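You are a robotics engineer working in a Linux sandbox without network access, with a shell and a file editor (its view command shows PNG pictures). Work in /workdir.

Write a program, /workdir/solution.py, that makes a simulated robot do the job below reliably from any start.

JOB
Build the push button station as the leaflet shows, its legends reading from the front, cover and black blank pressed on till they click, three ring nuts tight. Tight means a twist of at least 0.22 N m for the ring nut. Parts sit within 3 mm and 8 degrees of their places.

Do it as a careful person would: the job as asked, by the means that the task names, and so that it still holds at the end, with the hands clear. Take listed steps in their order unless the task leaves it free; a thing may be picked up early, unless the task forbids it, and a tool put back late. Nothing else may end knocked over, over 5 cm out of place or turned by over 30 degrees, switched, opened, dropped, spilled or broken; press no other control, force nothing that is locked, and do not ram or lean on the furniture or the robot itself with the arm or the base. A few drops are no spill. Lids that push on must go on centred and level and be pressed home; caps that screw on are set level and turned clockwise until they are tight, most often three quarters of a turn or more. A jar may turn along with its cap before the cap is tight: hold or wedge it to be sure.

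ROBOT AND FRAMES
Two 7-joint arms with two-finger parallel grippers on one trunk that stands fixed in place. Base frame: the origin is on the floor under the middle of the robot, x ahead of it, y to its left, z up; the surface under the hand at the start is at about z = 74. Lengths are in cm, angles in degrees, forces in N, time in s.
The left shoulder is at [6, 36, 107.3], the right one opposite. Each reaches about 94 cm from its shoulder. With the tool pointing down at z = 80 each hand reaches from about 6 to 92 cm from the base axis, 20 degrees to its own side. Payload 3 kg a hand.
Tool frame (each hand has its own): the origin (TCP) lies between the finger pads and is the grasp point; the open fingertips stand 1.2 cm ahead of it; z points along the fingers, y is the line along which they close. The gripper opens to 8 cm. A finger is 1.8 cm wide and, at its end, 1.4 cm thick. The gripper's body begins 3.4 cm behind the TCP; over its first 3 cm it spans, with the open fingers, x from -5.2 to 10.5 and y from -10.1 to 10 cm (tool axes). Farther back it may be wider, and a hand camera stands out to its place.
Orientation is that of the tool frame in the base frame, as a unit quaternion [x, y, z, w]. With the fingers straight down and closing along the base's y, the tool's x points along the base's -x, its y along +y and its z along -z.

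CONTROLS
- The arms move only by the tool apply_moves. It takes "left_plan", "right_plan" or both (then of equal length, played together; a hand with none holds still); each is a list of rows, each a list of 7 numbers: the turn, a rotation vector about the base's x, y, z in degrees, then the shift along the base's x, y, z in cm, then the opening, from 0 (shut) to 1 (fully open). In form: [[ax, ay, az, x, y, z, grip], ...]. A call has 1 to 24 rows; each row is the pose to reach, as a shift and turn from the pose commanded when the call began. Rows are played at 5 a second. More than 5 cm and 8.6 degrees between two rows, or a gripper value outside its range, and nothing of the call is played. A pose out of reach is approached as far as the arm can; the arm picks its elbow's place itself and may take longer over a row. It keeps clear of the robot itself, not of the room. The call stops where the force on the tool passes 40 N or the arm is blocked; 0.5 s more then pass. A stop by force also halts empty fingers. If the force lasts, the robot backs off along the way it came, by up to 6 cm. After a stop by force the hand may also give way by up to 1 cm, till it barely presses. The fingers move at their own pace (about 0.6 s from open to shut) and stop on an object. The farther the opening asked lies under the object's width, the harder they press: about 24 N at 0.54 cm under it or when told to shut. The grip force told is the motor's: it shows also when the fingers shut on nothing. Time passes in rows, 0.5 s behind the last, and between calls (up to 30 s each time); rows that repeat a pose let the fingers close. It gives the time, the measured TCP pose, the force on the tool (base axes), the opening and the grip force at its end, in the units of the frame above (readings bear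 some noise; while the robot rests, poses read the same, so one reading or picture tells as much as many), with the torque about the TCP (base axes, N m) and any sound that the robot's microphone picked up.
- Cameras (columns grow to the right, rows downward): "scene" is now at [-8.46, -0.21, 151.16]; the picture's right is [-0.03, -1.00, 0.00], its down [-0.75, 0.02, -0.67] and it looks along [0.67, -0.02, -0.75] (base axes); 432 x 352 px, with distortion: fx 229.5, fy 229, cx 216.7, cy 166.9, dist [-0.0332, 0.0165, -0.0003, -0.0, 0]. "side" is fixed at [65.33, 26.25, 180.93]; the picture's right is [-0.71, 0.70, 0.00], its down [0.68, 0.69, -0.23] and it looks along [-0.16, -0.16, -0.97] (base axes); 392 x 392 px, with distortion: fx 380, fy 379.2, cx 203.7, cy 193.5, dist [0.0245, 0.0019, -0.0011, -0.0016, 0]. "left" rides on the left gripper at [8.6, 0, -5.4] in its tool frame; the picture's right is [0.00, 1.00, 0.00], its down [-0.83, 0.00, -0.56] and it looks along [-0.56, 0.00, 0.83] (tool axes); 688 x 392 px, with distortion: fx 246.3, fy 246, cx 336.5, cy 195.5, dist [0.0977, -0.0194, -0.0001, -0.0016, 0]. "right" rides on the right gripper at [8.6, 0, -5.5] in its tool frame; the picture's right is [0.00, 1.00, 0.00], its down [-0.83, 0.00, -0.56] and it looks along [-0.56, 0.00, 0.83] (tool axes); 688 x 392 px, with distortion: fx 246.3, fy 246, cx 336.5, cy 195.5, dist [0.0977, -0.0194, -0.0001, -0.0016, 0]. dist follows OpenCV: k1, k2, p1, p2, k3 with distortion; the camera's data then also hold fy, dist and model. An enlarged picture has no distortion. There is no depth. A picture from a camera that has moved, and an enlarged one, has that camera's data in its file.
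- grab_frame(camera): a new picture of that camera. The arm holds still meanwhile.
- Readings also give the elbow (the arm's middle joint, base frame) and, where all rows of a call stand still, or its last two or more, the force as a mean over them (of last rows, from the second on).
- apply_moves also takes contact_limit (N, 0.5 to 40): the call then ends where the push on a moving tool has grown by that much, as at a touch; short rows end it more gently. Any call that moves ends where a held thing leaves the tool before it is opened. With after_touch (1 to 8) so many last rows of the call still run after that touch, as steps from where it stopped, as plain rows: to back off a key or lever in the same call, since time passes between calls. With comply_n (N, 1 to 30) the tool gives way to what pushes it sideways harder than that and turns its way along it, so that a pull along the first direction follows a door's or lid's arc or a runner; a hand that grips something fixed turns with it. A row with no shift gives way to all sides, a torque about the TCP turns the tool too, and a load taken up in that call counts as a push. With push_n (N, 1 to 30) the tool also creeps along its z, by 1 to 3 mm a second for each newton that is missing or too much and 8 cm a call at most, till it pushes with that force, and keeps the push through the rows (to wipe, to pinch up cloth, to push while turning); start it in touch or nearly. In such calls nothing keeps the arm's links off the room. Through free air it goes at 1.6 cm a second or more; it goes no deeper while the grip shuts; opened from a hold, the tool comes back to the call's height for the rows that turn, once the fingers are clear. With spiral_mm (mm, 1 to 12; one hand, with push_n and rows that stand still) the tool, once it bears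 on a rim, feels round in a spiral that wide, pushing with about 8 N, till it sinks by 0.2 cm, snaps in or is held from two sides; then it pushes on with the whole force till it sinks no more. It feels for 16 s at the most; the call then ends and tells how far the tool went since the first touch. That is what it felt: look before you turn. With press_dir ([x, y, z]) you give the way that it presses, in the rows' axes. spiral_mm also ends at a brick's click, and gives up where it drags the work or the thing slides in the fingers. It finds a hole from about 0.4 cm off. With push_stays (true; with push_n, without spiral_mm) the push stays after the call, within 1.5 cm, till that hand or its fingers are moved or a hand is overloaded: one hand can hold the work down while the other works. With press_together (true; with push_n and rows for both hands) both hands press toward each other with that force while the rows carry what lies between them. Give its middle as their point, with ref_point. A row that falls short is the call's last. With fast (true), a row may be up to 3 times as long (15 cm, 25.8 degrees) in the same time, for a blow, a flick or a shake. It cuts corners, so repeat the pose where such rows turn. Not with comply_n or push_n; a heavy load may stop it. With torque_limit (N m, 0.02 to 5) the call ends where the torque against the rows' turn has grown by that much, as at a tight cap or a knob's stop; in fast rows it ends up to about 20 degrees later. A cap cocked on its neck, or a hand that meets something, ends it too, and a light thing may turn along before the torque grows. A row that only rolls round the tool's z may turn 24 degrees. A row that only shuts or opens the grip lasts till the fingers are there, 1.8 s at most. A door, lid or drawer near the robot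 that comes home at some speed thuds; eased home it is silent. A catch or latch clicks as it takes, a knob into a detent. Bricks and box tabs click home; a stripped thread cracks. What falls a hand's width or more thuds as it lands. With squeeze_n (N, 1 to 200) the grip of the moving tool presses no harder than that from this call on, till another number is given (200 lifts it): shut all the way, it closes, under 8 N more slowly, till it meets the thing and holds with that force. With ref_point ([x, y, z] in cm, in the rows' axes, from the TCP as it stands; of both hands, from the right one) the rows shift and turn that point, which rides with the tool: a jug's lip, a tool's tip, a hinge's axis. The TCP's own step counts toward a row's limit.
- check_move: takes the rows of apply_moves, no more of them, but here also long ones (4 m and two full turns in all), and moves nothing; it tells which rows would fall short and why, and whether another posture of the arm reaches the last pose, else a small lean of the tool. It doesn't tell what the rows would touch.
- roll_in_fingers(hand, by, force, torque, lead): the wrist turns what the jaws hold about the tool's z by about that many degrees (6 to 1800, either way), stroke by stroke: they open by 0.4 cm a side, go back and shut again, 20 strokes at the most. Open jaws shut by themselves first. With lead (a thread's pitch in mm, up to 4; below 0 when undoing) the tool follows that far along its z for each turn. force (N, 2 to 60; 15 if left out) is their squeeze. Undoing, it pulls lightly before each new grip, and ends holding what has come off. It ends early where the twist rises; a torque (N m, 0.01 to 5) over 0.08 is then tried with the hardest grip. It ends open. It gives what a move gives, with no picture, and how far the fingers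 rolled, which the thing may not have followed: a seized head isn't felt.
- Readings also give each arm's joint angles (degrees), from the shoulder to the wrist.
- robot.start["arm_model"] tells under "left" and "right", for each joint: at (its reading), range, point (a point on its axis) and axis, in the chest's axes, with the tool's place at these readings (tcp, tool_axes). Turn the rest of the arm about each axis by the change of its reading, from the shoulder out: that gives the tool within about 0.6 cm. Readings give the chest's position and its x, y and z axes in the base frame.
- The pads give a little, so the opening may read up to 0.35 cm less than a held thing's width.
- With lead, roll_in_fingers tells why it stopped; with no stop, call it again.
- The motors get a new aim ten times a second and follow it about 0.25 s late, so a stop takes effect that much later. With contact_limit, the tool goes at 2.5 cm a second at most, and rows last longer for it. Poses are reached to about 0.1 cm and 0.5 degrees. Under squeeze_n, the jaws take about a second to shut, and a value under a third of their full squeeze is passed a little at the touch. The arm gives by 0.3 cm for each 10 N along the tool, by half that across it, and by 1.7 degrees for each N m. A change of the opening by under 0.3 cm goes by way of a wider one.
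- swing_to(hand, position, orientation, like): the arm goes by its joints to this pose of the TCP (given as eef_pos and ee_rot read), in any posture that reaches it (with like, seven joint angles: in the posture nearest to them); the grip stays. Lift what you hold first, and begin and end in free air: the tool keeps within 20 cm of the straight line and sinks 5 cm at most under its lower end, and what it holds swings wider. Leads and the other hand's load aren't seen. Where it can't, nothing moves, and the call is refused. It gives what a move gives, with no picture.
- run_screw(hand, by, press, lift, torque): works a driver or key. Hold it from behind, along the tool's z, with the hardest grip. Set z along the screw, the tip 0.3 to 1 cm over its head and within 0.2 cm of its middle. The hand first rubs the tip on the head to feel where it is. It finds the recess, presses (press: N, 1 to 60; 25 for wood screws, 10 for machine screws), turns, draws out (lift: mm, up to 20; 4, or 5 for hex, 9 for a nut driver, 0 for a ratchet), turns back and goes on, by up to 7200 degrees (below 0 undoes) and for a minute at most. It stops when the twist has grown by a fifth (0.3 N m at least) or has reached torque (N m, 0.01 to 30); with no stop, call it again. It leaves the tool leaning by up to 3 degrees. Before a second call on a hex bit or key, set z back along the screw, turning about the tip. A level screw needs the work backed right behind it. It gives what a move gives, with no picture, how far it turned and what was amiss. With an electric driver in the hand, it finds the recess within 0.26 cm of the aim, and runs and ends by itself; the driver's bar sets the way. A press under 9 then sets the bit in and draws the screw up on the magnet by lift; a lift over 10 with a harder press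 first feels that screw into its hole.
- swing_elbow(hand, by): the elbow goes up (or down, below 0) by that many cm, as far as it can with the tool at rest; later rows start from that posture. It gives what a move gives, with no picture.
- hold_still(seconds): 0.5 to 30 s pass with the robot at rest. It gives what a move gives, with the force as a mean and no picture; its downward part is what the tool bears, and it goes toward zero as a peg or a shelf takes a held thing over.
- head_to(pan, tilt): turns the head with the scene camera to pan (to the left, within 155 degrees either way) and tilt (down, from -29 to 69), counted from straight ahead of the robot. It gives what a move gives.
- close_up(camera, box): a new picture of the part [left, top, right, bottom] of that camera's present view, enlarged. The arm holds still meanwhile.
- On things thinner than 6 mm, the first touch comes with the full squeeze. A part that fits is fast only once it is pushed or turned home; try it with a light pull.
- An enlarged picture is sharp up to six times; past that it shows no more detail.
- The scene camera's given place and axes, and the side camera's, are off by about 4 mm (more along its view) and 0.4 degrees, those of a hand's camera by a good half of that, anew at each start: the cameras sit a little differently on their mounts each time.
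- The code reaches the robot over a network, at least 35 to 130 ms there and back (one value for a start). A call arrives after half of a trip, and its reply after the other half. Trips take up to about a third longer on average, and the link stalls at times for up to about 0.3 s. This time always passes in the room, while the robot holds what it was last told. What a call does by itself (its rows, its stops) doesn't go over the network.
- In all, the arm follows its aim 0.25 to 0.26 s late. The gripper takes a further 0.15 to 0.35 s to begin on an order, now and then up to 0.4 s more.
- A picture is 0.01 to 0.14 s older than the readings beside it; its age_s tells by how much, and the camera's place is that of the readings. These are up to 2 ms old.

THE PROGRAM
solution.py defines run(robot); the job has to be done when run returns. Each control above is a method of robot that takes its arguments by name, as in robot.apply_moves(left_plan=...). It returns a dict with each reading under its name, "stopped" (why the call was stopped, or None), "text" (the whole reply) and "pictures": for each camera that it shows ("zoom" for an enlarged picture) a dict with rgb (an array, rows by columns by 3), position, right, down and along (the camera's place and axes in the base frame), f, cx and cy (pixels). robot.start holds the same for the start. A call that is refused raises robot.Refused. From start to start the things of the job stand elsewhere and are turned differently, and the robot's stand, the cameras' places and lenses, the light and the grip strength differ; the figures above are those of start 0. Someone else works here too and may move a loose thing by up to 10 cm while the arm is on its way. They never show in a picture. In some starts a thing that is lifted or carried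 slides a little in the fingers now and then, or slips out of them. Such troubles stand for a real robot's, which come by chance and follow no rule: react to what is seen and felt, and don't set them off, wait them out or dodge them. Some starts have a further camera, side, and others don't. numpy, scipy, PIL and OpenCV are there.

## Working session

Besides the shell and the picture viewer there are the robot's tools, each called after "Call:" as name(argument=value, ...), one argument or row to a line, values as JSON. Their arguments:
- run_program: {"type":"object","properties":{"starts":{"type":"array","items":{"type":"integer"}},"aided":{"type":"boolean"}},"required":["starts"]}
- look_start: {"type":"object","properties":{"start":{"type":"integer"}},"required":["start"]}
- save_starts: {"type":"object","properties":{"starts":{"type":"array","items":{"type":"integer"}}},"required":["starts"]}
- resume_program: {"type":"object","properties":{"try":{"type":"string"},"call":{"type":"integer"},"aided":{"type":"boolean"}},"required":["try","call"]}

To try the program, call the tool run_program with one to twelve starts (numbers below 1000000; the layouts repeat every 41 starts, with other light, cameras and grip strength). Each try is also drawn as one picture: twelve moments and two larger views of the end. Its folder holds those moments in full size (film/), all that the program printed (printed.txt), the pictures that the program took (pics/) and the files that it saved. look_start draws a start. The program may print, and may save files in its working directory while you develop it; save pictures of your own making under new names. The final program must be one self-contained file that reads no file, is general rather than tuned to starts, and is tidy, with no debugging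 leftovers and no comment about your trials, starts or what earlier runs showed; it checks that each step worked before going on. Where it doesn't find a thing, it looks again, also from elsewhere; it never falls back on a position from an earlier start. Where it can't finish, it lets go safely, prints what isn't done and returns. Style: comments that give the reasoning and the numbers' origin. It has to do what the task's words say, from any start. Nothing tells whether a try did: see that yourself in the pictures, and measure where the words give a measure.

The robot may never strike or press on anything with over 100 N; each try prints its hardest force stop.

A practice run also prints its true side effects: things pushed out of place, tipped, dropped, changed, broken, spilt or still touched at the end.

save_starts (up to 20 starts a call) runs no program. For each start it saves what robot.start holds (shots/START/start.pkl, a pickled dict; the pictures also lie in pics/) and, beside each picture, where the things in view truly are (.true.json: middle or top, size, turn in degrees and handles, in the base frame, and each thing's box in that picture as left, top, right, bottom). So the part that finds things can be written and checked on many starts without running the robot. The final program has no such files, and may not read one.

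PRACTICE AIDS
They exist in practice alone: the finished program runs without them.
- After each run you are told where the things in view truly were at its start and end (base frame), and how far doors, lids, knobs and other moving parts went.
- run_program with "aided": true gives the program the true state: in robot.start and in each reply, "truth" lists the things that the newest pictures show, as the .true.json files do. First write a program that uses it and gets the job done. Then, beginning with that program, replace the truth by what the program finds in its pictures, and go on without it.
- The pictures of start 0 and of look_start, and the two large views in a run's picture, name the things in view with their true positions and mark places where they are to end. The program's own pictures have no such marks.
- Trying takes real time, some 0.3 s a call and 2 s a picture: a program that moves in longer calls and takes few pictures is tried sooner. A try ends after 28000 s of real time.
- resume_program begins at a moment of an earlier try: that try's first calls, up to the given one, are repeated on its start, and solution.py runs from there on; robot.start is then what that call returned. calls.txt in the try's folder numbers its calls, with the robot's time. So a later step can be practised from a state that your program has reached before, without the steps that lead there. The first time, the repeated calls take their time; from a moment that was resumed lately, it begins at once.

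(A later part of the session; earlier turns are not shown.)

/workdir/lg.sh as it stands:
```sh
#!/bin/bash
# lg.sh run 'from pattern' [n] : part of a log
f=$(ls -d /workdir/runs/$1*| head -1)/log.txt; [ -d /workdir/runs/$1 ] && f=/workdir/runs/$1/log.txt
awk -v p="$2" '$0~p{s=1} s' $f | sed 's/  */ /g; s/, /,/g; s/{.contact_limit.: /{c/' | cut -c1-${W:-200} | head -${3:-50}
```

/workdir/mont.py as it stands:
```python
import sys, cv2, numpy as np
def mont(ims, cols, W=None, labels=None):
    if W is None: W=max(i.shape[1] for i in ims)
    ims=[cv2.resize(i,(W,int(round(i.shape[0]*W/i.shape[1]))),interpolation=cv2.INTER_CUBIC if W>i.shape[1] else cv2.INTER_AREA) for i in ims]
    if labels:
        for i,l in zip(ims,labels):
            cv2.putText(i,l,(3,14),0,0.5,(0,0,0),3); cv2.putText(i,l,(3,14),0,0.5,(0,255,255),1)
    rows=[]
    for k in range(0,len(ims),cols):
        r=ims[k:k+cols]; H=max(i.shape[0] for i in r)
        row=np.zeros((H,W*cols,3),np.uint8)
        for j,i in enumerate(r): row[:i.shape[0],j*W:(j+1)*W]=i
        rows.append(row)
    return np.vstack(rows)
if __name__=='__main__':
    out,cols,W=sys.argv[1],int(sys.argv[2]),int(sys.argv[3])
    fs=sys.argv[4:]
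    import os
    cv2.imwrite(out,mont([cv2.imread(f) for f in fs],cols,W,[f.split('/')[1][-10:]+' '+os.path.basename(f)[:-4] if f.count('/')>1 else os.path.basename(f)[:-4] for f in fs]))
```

```bash
cd /workdir; ./lg.sh 019_start1 'FIT white plate' 40; echo ------; ./lg.sh 019_start4 'FIT white nut' 120
```

```text
[135 225s] FIT white plate (wall 225)
[135 225s] LOCATE white plate (wall 225)
[137 229s] travel.move r 16 [ 36.57 -27.27 87.2 ] y0.0 l0.2 F [-0.4,-0.1,0.6] Tz 0.01 w 6.42 J [-43,-32,74,167,56,38,-22] 
[138 229s] picture v31 tool differs [ 0.03 -0.01 0. ] 0.12
[138 229s] sight#60 white plate v31 [0.76] [ 39.03 -28.04 75.86] h0.1 t0.2 err [ 0.03 -0.04 0.1 ] true y-90.0 t0
[138 229s] CHOOSE white plate right (wall 229)
[138 229s] SETBACK Setback found no way to take the white plate
[138 229s] FREE_HANDS (wall 229)
[138 229s] FIT white plate (wall 229)
[138 229s] LOCATE white plate (wall 229)
[138 229s] SURVEY (wall 229)
[139 233s] travel.move r 14 [ 29.06 -63.31 105.39] y0.2 l0.3 F [-0.1,-0.4,0.2] Tz 0.01 w 6.42 J [-76,-36,25,153,16,62,-64] 
[145 235s] sight#61 white plate v35 [0.79,0.1] [ 39.6 -27.46 75.49] h0.0 t0.4 err [ 0.6 0.54 -0.27] true y-90.0 t0
[147 240s] travel.move r 14 [ 36.52 -27.1 87. ] y-0.2 l0.2 F [0.6,-0.4,1.1] Tz 0.04 w 6.42 J [-44,-32,74,166,57,38,-22] 
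[148 240s] sight#62 white plate v36 [0.74] [ 39.05 -28.04 75.83] h0.1 t0.3 err [ 0.04 -0.04 0.07] true y-90.0 t0
[148 240s] CHOOSE white plate right (wall 242)
[148 240s] SETBACK Setback found no way to take the white plate
[148 240s] FREE_HANDS (wall 242)
[148 240s] FIT white plate (wall 242)
[148 240s] LOCATE white plate (wall 242)
[148 240s] SURVEY (wall 242)
[149 244s] travel.move r 14 [ 29.23 -63.12 105.38] y0.0 l0.2 F [0.4,0.7,-0.7] Tz -0.01 w 6.42 J [-76,-36,25,153,16,62,-63] 
[155 246s] sight#63 white plate v40 [0.79,0.1] [ 39.6 -27.46 75.48] h0.0 t0.4 err [ 0.6 0.54 -0.28] true y-90.0 t0
[157 252s] travel.move r 14 [ 36.35 -27.64 87.44] y-0.1 l0.3 F [0.3,-0.3,0.3] Tz -0.01 w 6.42 J [-43,-34,73,167,57,40,-23] 
[158 252s] picture v41 tool differs [ 0. 0.01 -0.04] 0.12
[158 252s] sight#64 white plate v41 [0.76] [ 39.03 -28.03 75.82] h0.0 t0.2 err [ 0.03 -0.03 0.06] true y-90.0 t0
[158 252s] CHOOSE white plate right (wall 254)
[158 252s] SETBACK Setback found no way to take the white plate
[158 252s] FREE_HANDS (wall 254)
[158 252s] FIT white plate (wall 254)
[158 252s] LOCATE white plate (wall 254)
[158 252s] SURVEY (wall 254)
[159 256s] travel.move r 14 [ 29.08 -62.79 105.09] y-0.1 l0.3 F [1.0,0.4,0.0] Tz 0.02 w 6.42 J [-76,-37,25,154,17,62,-63] 
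[165 258s] sight#65 white plate v45 [0.79,0.07] [ 39.6 -27.46 75.48] h0.0 t0.4 err [ 0.6 0.54 -0.28] true y-90.0 t0
[167 263s] travel.move r 14 [ 36.63 -27.47 87.54] y0.2 l0.3 F [-0.3,0.4,-0.8] Tz -0.02 w 6.42 J [-43,-34,73,167,56,39,-23] 
[168 263s] sight#66 white plate v46 [0.77] [ 39.02 -28.03 75.82] h0.5 t0.3 err [ 0.02 -0.03 0.06] true y-90.0 t0
[168 263s] CHOOSE white plate right (wall 268)
[168 263s] SETBACK Setback found no way to take the white plate
[168 263s] FREE_HANDS (wall 268)
[168 263s] FIT white plate (wall 268)
------
[198 295s] FIT white nut (wall 309)
[198 295s] LOCATE white nut (wall 309)
[200 298s] travel.move r 11 [ 52.2 -29.86 86.67] y0.1 l0.1 F [-0.1,0.2,0.8] Tz -0.03 w 5.13 J [-24,9,30,144,-10,28,15] 
[201 298s] picture v41 tool differs [-0. 0.02 -0.05] 0.08
[201 298s] sight#89 white nut v41 [0.43] [ 55.04 -29.95 74.88] h92.2 t0.2 err [ 0.04 -0.05 -0.02] true y-90.0 t0
[201 298s] CHOOSE white nut right (wall 312)
[202 298s] plan right pick [ 55.04 -29.95 76.26] y92.2 l0.2 place [52.58 11.83 81.43] y134.9 l0.0 FINAL
[202 298s] PICK white nut (wall 312)
[203 303s] travel.move r 18 [ 55.11 -29.89 82.66] y91.9 l0.2 F [1.0,0.3,0.3] Tz -0.01 w 5.06 J [-36,23,39,137,-32,28,-62] 
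[204 303s] picture v42 tool differs [-0.04 -0.1 -0.03] 0.15
[204 303s] fit#90 pick white nut v[42] q0.58 d[-0.03 -0.01 0.08] r[ 0.16 0.06 -2.09] -> [ 55.01 -29.96 74.95] h90.1 t0.3 err [ 0.01 -0.06 0.05] true y-90.0 t0
[204 303s] fit#91 best_fit white nut v[41,42] q0.58 d[-0.03 0.02 0.01] r[ 0. 0. -2.01] -> [ 55.01 -29.93 74.91] h90.2 t0.0 err [ 0.01 -0.03 0.01] true y-90.0 t0
[204 303s] fit#92 best_fit white nut v[41,42] q0.61 d[-0.03 -0. 0.06] r[ 0.27 0.14 -2.02] -> [ 55.01 -29.95 74.94] h90.2 t0.4 err [ 0.01 -0.05 0.04] true y-90.0 t0
[205 304s] pick.move r 2 [ 54.96 -29.92 79.85] y90.4 l0.1 F [0.3,0.3,-0.3] Tz 0.03 w 5.06 
[206 306s] pick.feel r 9 {c4} [ 55.03 -30.02 76.17] y90.4 l0.2 F [0.8,0.2,0.2] Tz 0.03 w 5.06 
[207 307s] pick.settle r 2 [ 55.03 -29.92 76.27] y89.8 l0.1 F [0.2,-0.2,-0.1] Tz 0.02 w 5.06 
[208 309s] pick.shut r 1 [ 55.01 -29.92 76.25] y89.8 l0.2 F [0.5,0.5,0.1] Tz 0.03 w 3.7 
[209 310s] pick.move r 4 [ 55.04 -29.9 79.31] y89.8 l0.2 F [0.4,-1.1,-0.2] Tz -0.04 w 3.7 
[209 310s] INSERT white nut (wall 321)
[210 314s] travel.move r 16 [52.48 11.79 86.64] y134.5 l0.0 F [1.4,-0.6,-0.4] Tz 0.0 w 3.7 J [7,46,46,98,-40,54,-66] 
[211 314s] picture v43 tool differs [-0.02 -0.08 -0.03] 0.10
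[211 314s] fit#93 best_fit white nut v[43] q0.53 d[-0.15 -0.04 -0.03] r[ 0.04 -0.37 -0. ] -> [52.39 11.84 85.29] h134.9 t0.5 err [-0. 0.04 -0.01] true y-45.0 t0
[211 314s] fit#94 best_fit white nut v[43] q0.55 d[-0.07 -0.04 -0.08] r[ 0.07 -0.1 0.09] -> [52.45 11.78 85.35] h134.8 t0.3 err [ 0.06 -0.02 0.05] true y-45.0 t0
[211 314s] fit#95 see_station station v[43] q0.56 d[ 0.01 -0.1 -0. ] r[ 0. -0. 0.05] -> [52.97 1.95 74.9 ] h-0.0 t0.0 err [-0.03 -0.05 -0. ] true y-90.0 t0
[211 314s] fit#96 aim white operator v[43] q0.64 d[-0.01 -0.02 -0. ] r[-0.06 0.08 0. ] -> [52.56 11.71 75.52] h-0.0 t0.1 err [ 0.07 -0.09 0.02] true y180.0 t0
[212 315s] lower.move r 2 [52.64 11.56 86.69] y135.0 l0.5 F [0.0,0.0,-0.2] Tz 0.01 w 3.7 
[213 318s] lower.feel r 9 {c4} [52.65 11.68 83.15] y134.3 l0.4 F [0.0,0.8,0.3] Tz 0.02 w 3.7 
[214 319s] lower.settle r 2 [52.67 11.57 83.17] y134.8 l0.8 F [0.2,0.6,-0.4] Tz 0.0 w 3.7 
[215 320s] lower.settle r 2 [52.67 11.57 83.16] y134.8 l0.4 F [0.2,-0.1,0.0] Tz 0.01 w 3.7 
[216 320s] lower.settle r 2 [52.64 11.6 83.17] y134.5 l0.6 F [0.5,-0.3,0.7] Tz -0.02 w 3.7 
[217 323s] lower.feel r 13 {c4} [52.54 11.64 82.73] y134.5 l0.7 F [0.6,1.3,-0.5] Tz 0.02 w 3.7 STOP row 7 (right hand): contact 
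[218 340s] insert.lower r 2 {'push_n': 6,'spiral_mm': 2,'press_dir': [0,0,-1]} [52.64 11.89 81.85] y134.2 l1.1 F [-4.2,-9.6,5.2] Tz -0.02 w 3.7 {'the right tool went since the first touch': [0.06,0.2,
[218 340s] SCREW right (wall 370)
[219 345s] insert.screw r 19 {'torque_limit': 0.1} [52.68 11.96 81.74] y-53.4 l0.7 F [-5.5,-12.4,7.2] Tz 0.03 w 3.71 
[220 347s] screw.open r 1 [52.67 11.94 81.74] y-53.4 l0.6 F [-0.5,-0.2,0.2] Tz -0.01 w 4.84 
[221 350s] insert.screw r 13 [52.52 12.43 81.74] y171.7 l1.1 F [-0.3,-2.1,-0.4] Tz -0.04 w 4.86 
[222 351s] screw.settle r 2 [52.56 12.2 81.81] y171.5 l0.1 F [0.3,0.3,0.1] Tz 0.02 w 4.8 
[223 352s] screw.settle r 2 [52.62 12.05 81.8 ] y171.5 l0.2 F [-0.3,0.1,-0.4] Tz 0.01 w 4.8 
[224 353s] screw.settle r 2 [52.5 11.94 81.78] y171.5 l0.2 F [-0.7,0.7,-0.2] Tz -0.01 w 4.8 
[225 354s] screw.settle r 2 [52.59 12.04 81.87] y171.9 l0.2 F [0.9,0.7,-0.1] Tz -0.02 w 4.8 
[226 356s] screw.shut r 1 [52.6 11.93 81.88] y171.7 l0.1 F [1.1,-3.0,0.6] Tz -0.01 w 3.72 
[227 361s] insert.screw r 23 {'torque_limit': 0.1} [52.57 11.87 81.75] y-53.2 l0.9 F [-1.5,-6.0,2.5] Tz 0.04 w 3.72 
[228 363s] screw.open r 1 [52.58 11.85 81.74] y-53.3 l1.1 F [0.2,-0.1,1.3] Tz 0.01 w 4.84 
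[229 366s] insert.screw r 13 [52.53 12.29 81.84] y172.0 l0.8 F [0.7,-1.2,0.0] Tz 0.0 w 4.86 
[230 367s] screw.settle r 2 [52.54 12.14 81.73] y171.9 l0.6 F [0.1,-0.1,-0.3] Tz -0.03 w 4.83 
[231 368s] screw.settle r 2 [52.57 12.1 81.75] y171.9 l0.1 F [0.4,0.1,0.6] Tz -0.03 w 4.83 
[232 369s] screw.settle r 2 [52.57 12.02 81.75] y171.9 l0.1 F [-0.2,-0.6,0.3] Tz -0.02 w 4.83 
[233 370s] screw.shut r 1 [52.61 11.9 81.65] y171.9 l0.0 F [-0.2,-1.4,-0.3] Tz -0.02 w 3.87 
[234 375s] insert.screw r 23 {'torque_limit': 0.1} [52.63 11.82 81.61] y-53.5 l0.8 F [-0.5,-6.9,0.7] Tz -0.02 w 3.73 
[235 377s] screw.open r 1 [52.63 11.81 81.61] y-53.6 l0.8 F [0.1,-0.6,0.5] Tz -0.01 w 4.8 
[236 380s] insert.screw r 13 [52.47 12.31 81.69] y171.7 l0.9 F [-0.7,-2.1,0.5] Tz -0.01 w 4.87 
[237 381s] screw.settle r 2 [52.59 12.13 81.56] y171.7 l0.2 F [-0.3,0.9,-0.4] Tz 0.0 w 4.82 
[238 382s] screw.settle r 2 [52.57 12.01 81.58] y171.3 l0.1 F [-0.3,0.2,0.5] Tz 0.01 w 4.82 
[239 384s] screw.shut r 1 [52.57 11.97 81.62] y171.3 l0.3 F [-0.5,-3.2,0.1] Tz 0.04 w 3.92 
[240 389s] insert.screw r 23 {'torque_limit': 0.1} [52.59 11.93 81.54] y-54.0 l0.3 F [-1.2,-4.8,0.2] Tz 0.03 w 3.86 
[241 390s] screw.open r 1 [52.59 11.93 81.56] y-54.1 l0.3 F [-0.6,-1.2,-0.1] Tz -0.01 w 4.75 
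[242 394s] insert.screw r 13 [52.61 12.13 81.59] y171.5 l0.3 F [0.9,0.1,0.8] Tz -0.02 w 4.75 
[243 394s] screw.settle r 2 [52.6 12.04 81.6 ] y171.4 l0.3 F [0.0,0.3,-0.2] Tz 0.0 w 4.75 
[244 396s] screw.shut r 1 [52.51 12. 81.59] y171.1 l0.0 F [-0.9,-2.2,1.6] Tz -0.01 w 3.9 
[245 401s] insert.screw r 23 {'torque_limit': 0.1} [52.64 11.85 81.5 ] y-54.1 l0.3 F [-1.8,-4.1,1.4] Tz 0.04 w 3.85 
[246 403s] screw.open r 1 [52.64 11.85 81.5 ] y-54.4 l0.3 F [-0.3,1.0,-0.1] Tz -0.01 w 4.84 
[247 406s] insert.screw r 13 [52.63 12.15 81.48] y171.3 l0.5 F [-0.1,-0.6,-0.2] Tz -0.01 w 4.84 
[248 407s] screw.settle r 2 [52.58 12.02 81.43] y171.2 l0.2 F [-0.2,-0.3,0.7] Tz 0.02 w 4.84 
[249 408s] screw.shut r 1 [52.6 11.89 81.4 ] y170.9 l0.2 F [-1.8,-2.8,1.1] Tz 0.02 w 3.72 {'heard': 'snap'}
[250 415s] insert.screw r 23 {'torque_limit': 0.1} [52.62 11.89 81.35] y-14.3 l0.3 F [-0.6,-0.8,0.7] Tz 0.0 w 3.72 STOP row 21 (right hand): the torque grew by the amount asked 
[251 416s] insert.screw r 3 [52.61 11.88 81.35] y-17.5 l0.3 F [-1.0,-5.4,0.3] Tz 0.03 w 3.72 
[252 417s] insert.screw r 3 [52.61 11.88 81.35] y-20.2 l0.3 F [0.5,-4.4,0.7] Tz 0.06 w 3.72 
[253 418s] insert.screw r 3 [52.61 11.88 81.35] y-23.5 l0.3 F [-2.0,-3.8,0.7] Tz 0.06 w 3.72 
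[254 420s] insert.screw r 3 [52.61 11.88 81.35] y-26.3 l0.2 F [-0.9,-3.6,1.4] Tz 0.04 w 3.72 
[255 421s] insert.screw r 3 [52.6 11.88 81.35] y-29.4 l0.2 F [-0.9,-4.5,1.1] Tz 0.02 w 3.72 
[256 422s] insert.screw r 3 [52.6 11.88 81.35] y-32.4 l0.2 F [-1.9,-5.3,0.2] Tz 0.09 w 3.72 
[257 423s] insert.screw r 3 [52.6 11.88 81.35] y-35.4 l0.2 F [-1.0,-5.1,-0.2] Tz 0.05 w 3.72 
[258 424s] insert.screw r 3 [52.6 11.89 81.35] y-38.1 l0.2 F [-1.0,-6.3,0.5] Tz 0.07 w 3.72 
[259 425s] insert.screw r 3 [52.6 11.89 81.35] y-41.4 l0.1 F [1.3,-3.7,-0.4] Tz 0.1 w 3.72 
[260 426s] insert.screw r 3 [52.6 11.89 81.35] y-44.4 l0.2 F [0.9,-4.3,0.6] Tz 0.1 w 3.72 
[261 428s] insert.screw r 3 [52.59 11.88 81.35] y-46.9 l0.1 F [2.2,-4.1,-0.2] Tz 0.15 w 3.72 
[262 429s] insert.screw r 3 [52.59 11.88 81.35] y-50.1 l0.1 F [1.1,-3.6,0.6] Tz 0.21 w 3.72 
[262 429s] SETBACK Setback the white nut does not get tight
[262 429s] FREE_HANDS (wall 521)
[262 429s] PUT_DOWN right (wall 521)
[263 434s] travel.move r 24 [52.52 11.76 85.28] y119.6 l0.3 F [-0.1,0.6,-3.7] Tz 0.01 w 3.72 J [14,43,37,98,-33,49,-54] {'heard': 'pop'}
[264 438s] travel.move r 13 [52.61 11.61 84.48] y179.7 l0.2 F [0.0,-0.1,-1.0] Tz -0.02 w 3.72 J [7,49,45,98,-42,52,-110] 
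[265 439s] put_down.feel r 18 {c3} [52.61 11.59 84.49] y179.7 l0.3 F [0.4,-0.9,-2.6] Tz 0.01 w 3.72 STOP row 2 (right hand): contact 
[266 440s] let_go.open r 1 [52.59 11.64 84.58] y-179.9 l0.3 F [-0.2,1.1,2.2] Tz -0.06 w 4.98 
[267 441s] put_down.let_go r 5 [52.58 11.59 87.9 ] y-179.9 l0.3 F [-0.5,0.0,0.1] Tz 0.0 w 4.98 
[268 443s] let_go.move r 4 [52.62 11.63 90.93] y-179.9 l0.3 F [0.9,0.0,-0.4] Tz -0.02 w 4.98 
[268 443s] FIT white nut (wall 556)
[268 443s] LOCATE white nut (wall 556)
[269 449s] travel.move r 24 [ 29.11 -62.86 105.29] y-0.2 l0.3 F [0.2,0.7,-0.1] Tz 0.01 w 4.98 J [-72,-36,22,154,14,62,-61] 
[270 451s] travel.move r 4 [ 28.96 -63.09 105.31] y-0.2 l0.3 F [-0.6,0.1,0.3] Tz 0.03 w 4.98 J [-73,-36,22,153,14,62,-61] 
[272 455s] travel.move l 17 [49.89 11.6 94.62] y0.1 l0.1 F [0.1,-0.7,-0.2] Tz 0.01 w 6.38 J [26,3,3,136,0,42,29] 
[273 455s] picture v44 tool differs [0.01 0.03 0.04] 0.08
[273 455s] sight#97 white nut v44 [0.15,0.06] [61.31 9.6 74.84] h75.6 t0.1 err [ 9.91 -0.9 -6.76] true y-179.0 t29
[273 455s] SURVEY (wall 564)
[274 459s] travel.move l 17 [ 28.95 63.1 105.42] y-0.2 l0.2 F [0.2,-0.3,-0.1] Tz 0.0 w 6.38 J [-9,-42,-38,152,-27,66,-28] 
[280 462s] sight#98 white nut v48 [0.24,0.23,0.21,0.14,0.1,0.07,0.06] [ 42.68 -23.08 74.87] h81.7 t0.1 err [-11.11 -7.28 -0.03] true y14.0 t0
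[282 467s] travel.move r 15 [ 41.97 -25.78 86.59] y80.0 l0.4 F [0.2,0.4,0.0] Tz -0.03 w 4.98 J [-38,-7,57,161,15,24,-75] 
[283 467s] picture v49 tool differs [-0.07 -0.09 -0.01] 0.12
[283 467s] sight#99 white nut v49 [0.12,0.1,0.09] [ 42.42 -29.94 74.38] h115.6 t0.1 err [-11.38 -14.14 -0.52] true y14.0 t0
[283 467s] SURVEY (wall 576)
[284 472s] travel.move r 15 [ 28.94 -63.17 105.19] y0.3 l0.1 F [0.0,-0.1,-0.5] Tz -0.02 w 4.98 J [-73,-36,22,153,15,61,-62] 
[290 474s] sight#100 white nut v53 [0.22,0.13,0.09,0.07,0.07,0.06] [ 42.73 -16.06 74.86] h65.8 t0.1 err [-11.07 -0.26 -0.04] true y14.0 t0
[292 481s] travel.move l 23 [ 42.2 -13.47 86.18] y-79.7 l0.3 F [-0.3,-0.1,-0.4] Tz 0.0 w 6.38 J [52,28,2,114,-1,39,-25] 
[293 481s] picture v54 tool differs [-0.06 -0.01 0.02] 0.06
[293 481s] sight#101 white nut v54 [0.19,0.07] [ 42.8 -15.59 74.88] h10.1 t0.1 err [-11. 0.21 -0.02] true y14.0 t0
[293 481s] SETBACK Setback the white nut is not to be seen
[293 481s] FREE_HANDS (wall 589)
[293 481s] FIT white nut (wall 589)
[293 481s] LOCATE white nut (wall 589)
[293 481s] SURVEY (wall 589)
[294 487s] travel.move l 23 [ 28.89 62.94 105.4 ] y-0.2 l0.2 F [-0.5,0.5,0.3] Tz 0.0 w 6.38 J [-8,-43,-38,152,-27,66,-27] 
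[300 489s] sight#102 white nut v58 [0.24,0.23,0.22,0.13,0.07,0.06] [ 42.7 -23.09 74.85] h81.6 t0.1 err [-11.1 -7.29 -0.05] true y14.0 t0
[302 495s] travel.move r 15 [ 40. -22.93 86.44] y0.1 l0.2 F [0.1,0.0,-1.2] Tz 0.01 w 4.98 J [-53,-24,84,160,48,32,-13] 
[303 495s] picture v59 tool differs [-0.03 0.04 -0.01] 0.07
[303 495s] sight#103 white nut v59 [0.12,0.1,0.07] [ 41.51 -22.98 74.52] h-113.5 t0.0 err [-12.29 -7.18 -0.38] true y14.0 t0
[303 495s] SURVEY (wall 602)
[304 499s] travel.move r 15 [ 29.04 -63.05 105.31] y-0.2 l0.0 F [-0.4,-0.2,-0.6] Tz -0.01 w 4.98 J [-73,-36,22,153,14,61,-62] 
[310 501s] sight#104 white nut v63 [0.23,0.13,0.09,0.06,0.06,0.06] [ 42.77 -16.08 74.82] h65.9 t0.1 err [-11.03 -0.28 -0.08] true y14.0 t0
[312 508s] travel.move l 23 [ 40.35 -17.11 86.2 ] y20.0 l0.3 F [-0.3,0.2,0.2] Tz 0.01 w 6.38 J [42,32,17,108,-13,42,86] 
[313 508s] picture v64 tool differs [0.03 0.02 0.02] 0.01
```

View /workdir/runs/019_start4/film.png

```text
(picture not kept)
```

```bash
cd /workdir; ./lg.sh 019_start3 'FIT white nut' 400 | grep -v -E 'settle|screw.open|tool differs' | cut -c1-170 | head -110
```

```text
[224 360s] FIT white nut (wall 360)
[224 360s] LOCATE white nut (wall 360)
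[226 363s] travel.move r 8 [ 52.16 -22.32 86.48] y0.0 l0.2 F [0.0,-0.2,0.5] Tz 0.0 w 5.17 J [-2,11,18,141,-7,28,22] 
[227 363s] sight#97 white nut v45 [0.46,0.05] [ 55.03 -22.41 74.89] h92.2 t0.1 err [ 0.03 0.09 -0.01] true y-90.0 t0
[227 363s] CHOOSE white nut right (wall 363)
[228 363s] plan right pick [ 55.03 -22.41 76.27] y92.2 l0.1 place [52.55 6.91 81.43] y45.2 l0.0 FINAL
[228 363s] PICK white nut (wall 363)
[229 368s] travel.move r 18 [ 55.07 -22.44 82.76] y92.3 l0.3 F [0.3,0.3,-0.6] Tz 0.01 w 4.96 J [-13,21,26,135,-21,28,-62] 
[230 368s] fit#98 pick white nut v[46] q0.53 d[-0.02 0.01 0.1 ] r[ 0.05 -0.06 -1.99] -> [ 55. -22.39 74.98] h90.2 t0.1 err [0. 0.11 0.08] true y-90.0 t0
[230 368s] fit#99 best_fit white nut v[45,46] q0.51 d[-0.03 0.05 0.01] r[ 0. 0. -1.84] -> [ 55. -22.36 74.91] h90.4 t0.0 err [0. 0.14 0.01] true y-90.0 t0
[230 368s] fit#100 best_fit white nut v[45,46] q0.56 d[-0.03 0.02 0.08] r[ 0.09 0.01 -1.89] -> [ 55. -22.39 74.97] h90.3 t0.1 err [-0. 0.11 0.07] true y-90.0 t0
[231 370s] pick.move r 2 [ 55.06 -22.36 79.79] y90.6 l0.2 F [-0.6,0.4,0.4] Tz 0.0 w 4.96 
[232 372s] pick.feel r 9 {c4} [ 54.95 -22.34 76.35] y90.2 l0.3 F [0.7,0.6,0.2] Tz -0.01 w 4.96 
[233 374s] pick.shut r 1 [ 54.97 -22.39 76.35] y90.2 l0.1 F [-1.2,0.1,0.6] Tz -0.03 w 3.73 
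[234 375s] pick.move r 4 [ 54.96 -22.37 79.3 ] y90.2 l0.1 F [-0.2,0.7,-0.3] Tz -0.03 w 3.73 
[234 375s] INSERT white nut (wall 371)
[235 379s] travel.move r 13 [52.41 6.85 86.66] y45.0 l0.1 F [-0.4,0.1,0.1] Tz -0.04 w 3.73 J [21,32,23,108,-18,43,9] 
[236 379s] fit#101 best_fit white nut v[47] q0.53 d[ 0.05 0.06 -0.02] r[ 0.04 -0.27 0.46] -> [52.43 6.9 85.29] h44.8 t0.5 err [ 0.12 0.1 -0.01] true y-135.0 t0
[236 379s] fit#102 best_fit white nut v[47] q0.55 d[ 0.17 0.08 -0.11] r[-0.13 0.2 0.2 ] -> [52.32 6.83 85.38] h45.1 t0.0 err [0.02 0.03 0.08] true y-135.0 t0
[236 379s] fit#103 see_station station v[47] q0.56 d[ 0.05 -0.07 0.01] r[ 0. -0. 0.18] -> [53.04 -2.94 74.91] h0.4 t0.0 err [0.03 0.06 0.01] true y-90.0 t0
[236 379s] fit#104 aim white operator v[47] q0.61 d[-0.02 0. -0. ] r[ 0.12 -0.09 0. ] -> [52.56 6.85 75.52] h0.4 t0.1 err [0.05 0.14 0.02] true y-90.0 t0
[237 380s] lower.move r 2 [52.64 6.74 86.67] y45.5 l0.5 F [1.1,0.0,-0.5] Tz 0.01 w 3.73 
[238 382s] lower.feel r 9 {c4} [52.68 6.92 83.37] y45.6 l0.6 F [-0.8,0.1,-0.3] Tz 0.02 w 3.73 
[244 391s] lower.feel r 13 {c4} [52.65 6.79 81.87] y45.5 l0.1 F [-0.3,1.4,1.6] Tz -0.02 w 3.73 
[244 391s] SCREW right (wall 386)
[245 394s] insert.screw r 11 {'torque_limit': 0.1} [52.59 6.74 81.83] y-57.5 l0.3 F [0.9,-2.5,-0.7] Tz 0.01 w 3.73 
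[247 398s] insert.screw r 13 [52.62 6.84 81.68] y168.1 l0.3 F [0.3,0.4,-0.1] Tz -0.04 w 4.82 
[248 400s] screw.shut r 1 [52.62 6.83 81.68] y167.9 l0.3 F [-0.1,-0.7,-0.7] Tz -0.02 w 3.73 
[249 405s] insert.screw r 23 {'torque_limit': 0.1} [52.56 6.81 81.58] y-57.2 l0.4 F [-0.8,0.2,0.2] Tz -0.02 w 3.73 
[251 410s] insert.screw r 13 [52.58 6.79 81.68] y167.8 l0.3 F [-0.2,0.0,0.1] Tz -0.01 w 4.84 
[252 411s] screw.shut r 1 [52.61 6.82 81.8 ] y167.7 l0.3 F [-0.1,-1.7,2.4] Tz 0.01 w 3.72 
[253 416s] insert.screw r 23 {'torque_limit': 0.1} [52.63 6.84 81.72] y-57.2 l0.5 F [-1.6,-2.8,3.3] Tz 0.05 w 3.72 
[255 421s] insert.screw r 13 [52.7 6.86 81.56] y167.9 l0.4 F [-0.2,0.0,0.4] Tz -0.01 w 4.86 
[257 424s] screw.shut r 1 [52.57 6.84 81.57] y167.7 l0.4 F [0.0,-0.3,0.2] Tz 0.01 w 3.72 
[258 429s] insert.screw r 23 {'torque_limit': 0.1} [52.65 6.74 81.48] y-57.5 l0.1 F [0.2,-0.1,-0.6] Tz 0.01 w 3.72 
[260 433s] insert.screw r 13 [52.62 6.94 81.51] y167.5 l0.4 F [0.3,-0.5,-0.3] Tz 0.0 w 4.83 
[263 437s] screw.shut r 1 [52.6 6.77 81.51] y167.8 l0.3 F [-0.2,-0.4,-0.1] Tz -0.01 w 3.75 
[264 443s] insert.screw r 23 {'torque_limit': 0.1} [52.6 6.88 81.43] y-57.5 l0.1 F [0.8,-1.9,-0.3] Tz 0.03 w 3.75 
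[266 447s] insert.screw r 13 [52.63 6.84 81.48] y167.8 l0.3 F [0.6,0.1,0.1] Tz 0.0 w 4.83 
[267 449s] screw.shut r 1 [52.64 6.83 81.51] y167.7 l0.3 F [0.8,-0.5,-0.1] Tz 0.02 w 3.76 
[268 452s] insert.screw r 23 {'torque_limit': 0.1} [52.61 6.79 81.51] y94.6 l0.3 F [0.0,0.4,0.8] Tz -0.06 w 3.76 STOP row 8 (right hand): the torque grew by the amount as
[269 453s] insert.screw r 3 [52.61 6.79 81.51] y92.3 l0.3 F [-0.5,0.3,0.0] Tz 0.08 w 3.76 
[270 454s] insert.screw r 3 [52.61 6.79 81.51] y89.4 l0.3 F [-0.1,-1.0,-0.4] Tz 0.13 w 3.76 
[271 456s] insert.screw r 3 [52.61 6.79 81.51] y86.3 l0.3 F [0.4,0.5,0.1] Tz 0.14 w 3.76 
[272 457s] insert.screw r 3 [52.61 6.79 81.51] y83.4 l0.3 F [-1.0,0.1,-0.5] Tz 0.25 w 3.76 
[273 458s] insert.screw r 3 [52.61 6.79 81.5 ] y80.6 l0.2 F [-0.1,-0.8,1.1] Tz 0.25 w 3.76 
[274 459s] insert.screw r 3 [52.61 6.79 81.5 ] y77.7 l0.1 F [1.4,-0.5,-0.1] Tz 0.32 w 3.76 
[275 460s] insert.screw r 3 [52.61 6.79 81.5 ] y74.7 l0.1 F [1.3,0.5,-0.1] Tz 0.48 w 3.76 
[276 462s] let_go.open r 1 [52.61 6.79 81.5 ] y74.2 l0.1 F [-0.8,-0.4,1.0] Tz -0.01 w 4.53 
[277 463s] insert.let_go r 5 [52.63 6.79 85. ] y74.2 l0.1 F [0.6,-0.5,-0.5] Tz -0.02 w 4.53 
[278 464s] let_go.move r 4 [52.61 6.77 88.01] y74.2 l0.1 F [-0.2,-0.1,0.2] Tz -0.01 w 4.53 
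[278 464s] CHECK white nut right (wall 495)
[279 464s] fit#105 see_station station v[48] q0.66 d[-0.04 0.07 -0. ] r[ 0. -0. -0.37] -> [52.99 -2.87 74.9 ] h0.0 t0.0 err [-0.01 0.13 -0. ] true y-90.0 t0
[279 464s] fit#106 best_fit white nut v[48] q0.65 d[-0.02 -0.02 0.03] r[ -0.01 0.18 -14.37] -> [52.57 6.89 80.08] h31.0 t0.2 err [-0.03 0.09 -0.02] true y-150.0 t0
[279 464s] fit#107 best_fit white nut v[48] q0.66 d[-0.04 -0.09 0.1 ] r[ -1.04 1.04 -14. ] -> [52.53 6.82 80.15] h31.4 t1.5 err [-0.06 0.02 0.05] true y-150.0 t0
[279 464s] FIT green nut (wall 496)
[279 464s] LOCATE green nut (wall 496)
[281 468s] travel.move r 14 [ 57.19 -28.57 86.52] y-0.2 l0.2 F [-0.4,1.1,-0.2] Tz 0.0 w 4.53 J [-4,15,12,134,-6,31,13] 
[282 468s] sight#108 white nut v49 [0.46] [ 60.01 -28.57 74.96] h89.7 t0.1 err [0.01 0.13 0.06] true y-90.0 t0
[282 468s] CHOOSE green nut right (wall 500)
[283 468s] plan right pick [ 60.01 -28.57 76.34] y44.7 l0.1 place [52.59 0.39 81.43] y45.0 l0.0 FINAL
[283 468s] PICK green nut (wall 500)
[284 472s] travel.move r 11 [ 59.89 -28.5 82.82] y44.8 l0.4 F [-0.2,0.1,-0.5] Tz 0.01 w 5.05 J [-11,24,18,128,-14,30,-27] 
[285 472s] fit#109 pick white nut v[50] q0.52 d[ 0. -0.03 0.05] r[ 0.09 -0.04 0.56] -> [ 60.01 -28.6 75. ] h90.3 t0.2 err [0.01 0.1 0.1 ] true y-90.0 t0
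[285 472s] fit#110 best_fit white nut v[49,50] q0.55 d[0.05 0. 0. ] r[ 0. -0. 0.61] -> [ 60.06 -28.56 74.9 ] h90.3 t0.0 err [0.06 0.14 0. ] true y-90.0 t0
[285 472s] fit#111 best_fit white nut v[49,50] q0.58 d[ 0.02 -0.01 0. ] r[ 0.24 -0.37 0.51] -> [ 60.04 -28.57 74.96] h90.3 t0.5 err [0.03 0.12 0.06] true y-90.0 t0
[286 473s] pick.move r 2 [ 60. -28.62 79.8 ] y45.3 l0.1 F [-1.0,-0.2,0.0] Tz -0.02 w 5.05 
[287 476s] pick.feel r 9 {c4} [ 60.14 -28.5 76.32] y45.3 l0.1 F [-0.4,-0.1,0.2] Tz -0.04 w 5.05 
[289 478s] pick.shut r 1 [ 60.06 -28.52 76.34] y45.3 l0.2 F [-0.4,-0.2,0.3] Tz -0.02 w 3.72 
[290 480s] pick.move r 4 [ 60.03 -28.57 79.42] y45.2 l0.1 F [0.3,0.3,0.4] Tz 0.0 w 3.72 
[290 480s] INSERT green nut (wall 508)
[291 483s] travel.move r 13 [52.64 0.45 86.62] y45.3 l0.2 F [0.3,0.2,-0.9] Tz 0.01 w 3.72 J [14,26,24,118,-17,39,4] 
[292 483s] fit#112 best_fit white nut v[51] q0.54 d[-0.04 0.06 -0.03] r[ 0.01 -0.48 0.02] -> [52.7 0.52 85.21] h90.3 t0.5 err [0.09 0.21 0.01] true y-90.0 t0
[292 483s] fit#113 best_fit white nut v[51] q0.57 d[ 0.1 0.08 -0.13] r[-0.37 -0.11 -0.28] -> [52.58 0.44 85.32] h90.6 t0.4 err [-0.02 0.14 0.12] true y-90.0 t0
[292 483s] fit#114 see_station station v[51] q0.60 d[ 0.01 0.08 -0.01] r[-0. 0. 0.06] -> [53. -2.79 74.89] h0.1 t0.0 err [ 0. 0.21 -0.01] true y-90.0 t0
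[292 483s] fit#115 aim green operator v[51] q0.62 d[-0.02 -0.04 -0.01] r[ 0.03 0.02 -0. ] -> [52.58 0.43 75.51] h0.1 t0.0 err [-0.02 0.13 0.01] true y0.0 t0
[293 485s] lower.move r 2 [52.66 0.35 86.61] y44.8 l0.6 F [-0.6,0.2,-0.4] Tz 0.01 w 3.72 
[294 487s] lower.feel r 9 {c4} [52.57 0.44 83.36] y45.2 l0.2 F [-0.3,0.1,0.1] Tz 0.02 w 3.72 
[300 495s] lower.feel r 13 {c4} [52.66 0.34 81.85] y44.9 l0.4 F [0.1,-0.1,-0.2] Tz 0.05 w 3.72 STOP row 13 (right hand): contact 
[300 495s] SCREW right (wall 525)
[301 498s] insert.screw r 11 {'torque_limit': 0.1} [52.56 0.19 81.83] y-61.8 l0.4 F [2.7,-2.3,-0.2] Tz 0.03 w 3.72 
[303 503s] insert.screw r 13 [52.57 0.35 81.78] y163.1 l0.4 F [-0.5,-0.9,-1.0] Tz -0.02 w 4.85 
[304 505s] screw.shut r 1 [52.56 0.35 81.78] y163.0 l0.3 F [-0.1,-0.8,0.9] Tz -0.03 w 3.72 
[305 510s] insert.screw r 23 {'torque_limit': 0.1} [52.62 0.32 81.67] y-62.1 l0.1 F [-1.6,-2.5,2.5] Tz 0.0 w 3.72 
[307 515s] insert.screw r 13 [52.58 0.35 81.75] y163.3 l0.3 F [0.0,0.3,0.1] Tz 0.01 w 4.84 
[308 516s] screw.shut r 1 [52.59 0.35 81.75] y163.2 l0.4 F [-0.7,0.2,0.1] Tz 0.02 w 3.73 
[309 522s] insert.screw r 23 {'torque_limit': 0.1} [52.61 0.26 81.67] y-62.0 l0.3 F [0.5,-4.0,4.2] Tz 0.0 w 3.73 
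[311 526s] insert.screw r 13 [52.63 0.39 81.64] y163.3 l0.2 F [-0.9,0.3,0.1] Tz -0.01 w 4.82 
[312 528s] screw.shut r 1 [52.61 0.35 81.66] y163.2 l0.3 F [-0.4,-0.2,0.0] Tz 0.02 w 3.74 
[313 533s] insert.screw r 23 {'torque_limit': 0.1} [52.62 0.36 81.55] y-62.3 l0.5 F [-2.6,-3.9,2.6] Tz 0.01 w 3.74 
[315 538s] insert.screw r 13 [52.64 0.36 81.51] y162.9 l0.3 F [-0.7,0.0,-0.8] Tz -0.01 w 4.83 
[316 539s] screw.shut r 1 [52.63 0.36 81.52] y162.8 l0.4 F [-0.2,0.1,-0.3] Tz 0.01 w 3.75 
[317 545s] insert.screw r 23 {'torque_limit': 0.1} [52.64 0.31 81.47] y-61.8 l0.4 F [0.2,-2.5,0.2] Tz 0.01 w 3.75 
[319 549s] insert.screw r 13 [52.61 0.36 81.42] y163.4 l0.2 F [0.3,-0.1,-0.5] Tz -0.02 w 4.87 
[320 551s] screw.shut r 1 [52.6 0.35 81.42] y163.3 l0.3 F [-0.1,-1.0,0.3] Tz 0.01 w 3.73 
[321 554s] insert.screw r 23 {'torque_limit': 0.1} [52.6 0.31 81.42] y95.5 l0.3 F [-0.3,-0.3,0.8] Tz -0.11 w 3.73 STOP row 8 (right hand): the torque grew by the amount a
[322 555s] insert.screw r 3 [52.6 0.31 81.42] y93.1 l0.3 F [-0.4,-0.3,0.3] Tz 0.11 w 3.73 
[323 556s] insert.screw r 3 [52.6 0.31 81.42] y90.0 l0.2 F [0.2,-0.2,-0.4] Tz 0.09 w 3.73 
[324 557s] insert.screw r 3 [52.6 0.31 81.42] y87.0 l0.2 F [0.2,0.9,0.0] Tz 0.16 w 3.73 
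[325 558s] insert.screw r 3 [52.6 0.31 81.42] y84.2 l0.2 F [-0.9,-0.4,0.2] Tz 0.2 w 3.73 
[326 560s] insert.screw r 3 [52.6 0.31 81.42] y81.2 l0.3 F [-0.6,-2.1,1.4] Tz 0.21 w 3.73 
[327 561s] insert.screw r 3 [52.6 0.31 81.42] y78.4 l0.3 F [0.6,0.9,-0.6] Tz 0.42 w 3.73 
[328 562s] let_go.open r 1 [52.6 0.31 81.42] y77.9 l0.2 F [0.8,0.9,-0.5] Tz -0.01 w 4.53 
[329 564s] insert.let_go r 5 [52.58 0.34 84.9 ] y77.9 l0.1 F [0.7,-0.2,-0.8] Tz -0.01 w 4.53 
[330 565s] let_go.move r 4 [52.58 0.34 87.9 ] y77.9 l0.2 F [0.3,-0.7,0.6] Tz 0.01 w 4.53 
[330 565s] CHECK green nut right (wall 641)
[331 565s] fit#116 see_station station v[52] q0.64 d[ 0.02 -0.04 0.03] r[0. 0. 0.16] -> [53.03 -2.83 74.93] h0.3 t0.0 err [0.02 0.07 0.03] true y-90.0 t0
[331 565s] fit#117 best_fit white nut v[52] q0.68 d[-0.02 -0. 0.04] r[ 0.12 -0.04 -11.27] -> [52.6 0.42 80.09] h78.8 t0.1 err [-0. 0.12 -0.01] true y-102.0 t0
[331 565s] fit#118 best_fit white nut v[52] q0.68 d[-0.02 -0.01 0.06] r[ 0.5 -0.21 -11.32] -> [52.6 0.42 80.11] h78.8 t0.5 err [-0. 0.12 0.01] true y-102.0 t0
[331 565s] FIT red nut (wall 642)
```

```bash
cd /workdir; ls old runs | head -80; grep -l roll_in_fingers -r old runs/*/printed.txt runs/*/calls.txt 2>/dev/null | head; cat dev.py | head -60
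```

```text
old:
dev_v0.py
exp1.py
exp10.py
exp11.py
exp2.py
exp3.py
exp4.py
exp5.py
exp6.py
exp7.py
exp8.py
exp9.py
explib.py
src_v0

runs:
002_start0
003_start1
003_start2
003_start3
004_start1
004_start3
004_start4
004_start41
004_start5
005_start2
006_start2
007_start2
008_start2
009_start2
010_start2
011_start2
012_start0
012_start16
012_start18
012_start5
013_start0
013_start14
013_start9
014_start2
015_start2
016_start2
017_start1
017_start3
017_start4
018_start4
019_start1
019_start2
019_start3
019_start4
old/exp7.py
runs/010_start2/calls.txt
runs/011_start2/calls.txt
import sys,pickle,cv2,numpy as np,time,glob
sys.path.insert(0,'/workdir')
from mont import mont
src='\n'.join(open(f).read() for f in sorted(glob.glob('/workdir/src/[a-y]_*.py')))
exec(compile(src,'sol','exec'),globals())
np.set_printoptions(precision=3,suppress=True,linewidth=170)
def draw(view,items,scale=1):
    im=cv2.resize(view.rgb[...,::-1].copy(),None,fx=scale,fy=scale,interpolation=cv2.INTER_CUBIC)
    for sh,T in items:
        for u in (view.project(apply(T,visible_edges(sh,T,view)[:,:3]))+.5)*scale-.5:
            cv2.circle(im,(int(round(u[0]*16)),int(round(u[1]*16))),12,(255,0,255),-1,cv2.LINE_AA,4)
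    return im
def rundir(r): return r if r.startswith('/') else sorted(glob.glob(f'/workdir/runs/{r}*'))[0] if not __import__('os').path.isdir(f'/workdir/runs/{r}') else f'/workdir/runs/{r}'
def load(r): return pickle.load(open(f'/workdir/runs/{r}/log.pkl','rb'))
def shape_of(n,built=()):
    return fingers(n[1]) if isinstance(n,tuple) else station_shape(built) if n=='station' else SHAPES[n]
def fits(r):
    out={}; f=open(rundir(r)+'/fits.pkl','rb')
    while True:
        try: x=pickle.load(f); x['run']=r; out[x['i']]=x
        except EOFError: return out
def views_of(x):
    vs=[]
    for d in x['views']:
        v=View(dict(d['pic'],rgb=cv2.imread(f"{rundir(x['run'])}/v{d['n']:03d}.png")[...,::-1].copy())); v.camera=d['camera']; v.tool=d['tool']; v.n=d['n']
        v.blockers=[(shape_of(n,x['built']),T) for n,T in d['blockers']]; vs.append(v)
    return vs
def survey_of(L):
    wide=dict(L[0][1]); wide.pop('dist',None)
    return View(stitched(wide,[l[1] for l in L if l[0]=='tile']))
PAL=dict(board=(90,130,90),wood=(90,130,160),red=(0,0,255),green=(0,255,0),gold=(0,220,255),blue=(255,80,0),black=(0,0,0),white=(255,255,255),metal=(255,0,255))
def classes(v):
    m=np.stack([v.paints[k]*(.9 if k=='metal' else 1) for k in PAL]+[np.full(v.rgb.shape[:2],.4)])
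    return np.array(list(PAL.values())+[(255,255,0)],np.uint8)[m.argmax(0)]
```

```bash
cd /workdir; grep -n -B8 -A12 roll_in_fingers old/exp7.py | cut -c1-220; grep -i -n -A3 'roll' runs/010_start2/printed.txt | cut -c1-400 | head -40; grep -n heard runs/019_start*/log.txt | cut -c1-60,150-330
```

```text
17-    exact(b,h,t+[0,0,2.6],DOWN)
18-    b.zoom(h,b.pose(h)[0]-[0,0,1.5],3,'held'); nut(b,robot,t)
19-    b.go(h,t,b.pose(h)[1],step=0.2,contact_limit=3)
20-    b.zoom(h,b.pose(h)[0]-[0,0,1.5],3,'held'); nut(b,robot,t)
21-    b.rows(h,[[0,0,0,0,0,0,0]]*5,'spiral',push_n=6,spiral_mm=2)
22-    log(b.last['text'].split('left_eef')[0])
23-    b.zoom(h,b.pose(h)[0]-[0,0,1.5],3,'held'); nut(b,robot,t)
24-    for i in range(4):
25:        b.last=robot.roll_in_fingers(hand=h,by=360,force=15,torque=0.26,lead=1.5); b.show(h,'roll')
26-        b.zoom(h,b.pose(h)[0]-[0,0,1.5],3,'held'); nut(b,robot,t)
27-    b.save()
runs/019_start1/log.txt:201:[130 218s]   insert.lower r 2 {'7, 0.9, -2.7] Tz -0.12 w 5.59  STOP row 2 (right hand): it sank and bears again, or is held from two sides {'the right tool went since the first touch': [-0.02, -0.01, -0.1], 'heard
runs/019_start2/log.txt:197:[143 268s]   fit.insert r 10 {'p: 'snap'}
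runs/019_start3/log.txt:227:[149 256s]   insert.lower r 2 {'1, 1.1, -5.0] Tz -0.03 w 5.57  STOP row 2 (right hand): it sank and bears again, or is held from two sides {'the right tool went since the first touch': [-0.1, -0.07, -2.1], 'heard'
runs/019_start4/log.txt:186:[123 192s]   lower.feel l 23 {'cOP row 23 (left hand): contact {'heard': 'snap'}
runs/019_start4/log.txt:343:[218 340s]   insert.lower r 2 {'4.2, -9.6, 5.2] Tz -0.02 w 3.7   {'the right tool went since the first touch': [0.06, 0.2, 0.03], 'heard': 'pop'}
runs/019_start4/log.txt:375:[249 408s]   screw.shut r 1  [52
runs/019_start4/log.txt:392:[263 434s]   travel.move r 24  [ 49, -54]  {'heard': 'pop'}
```

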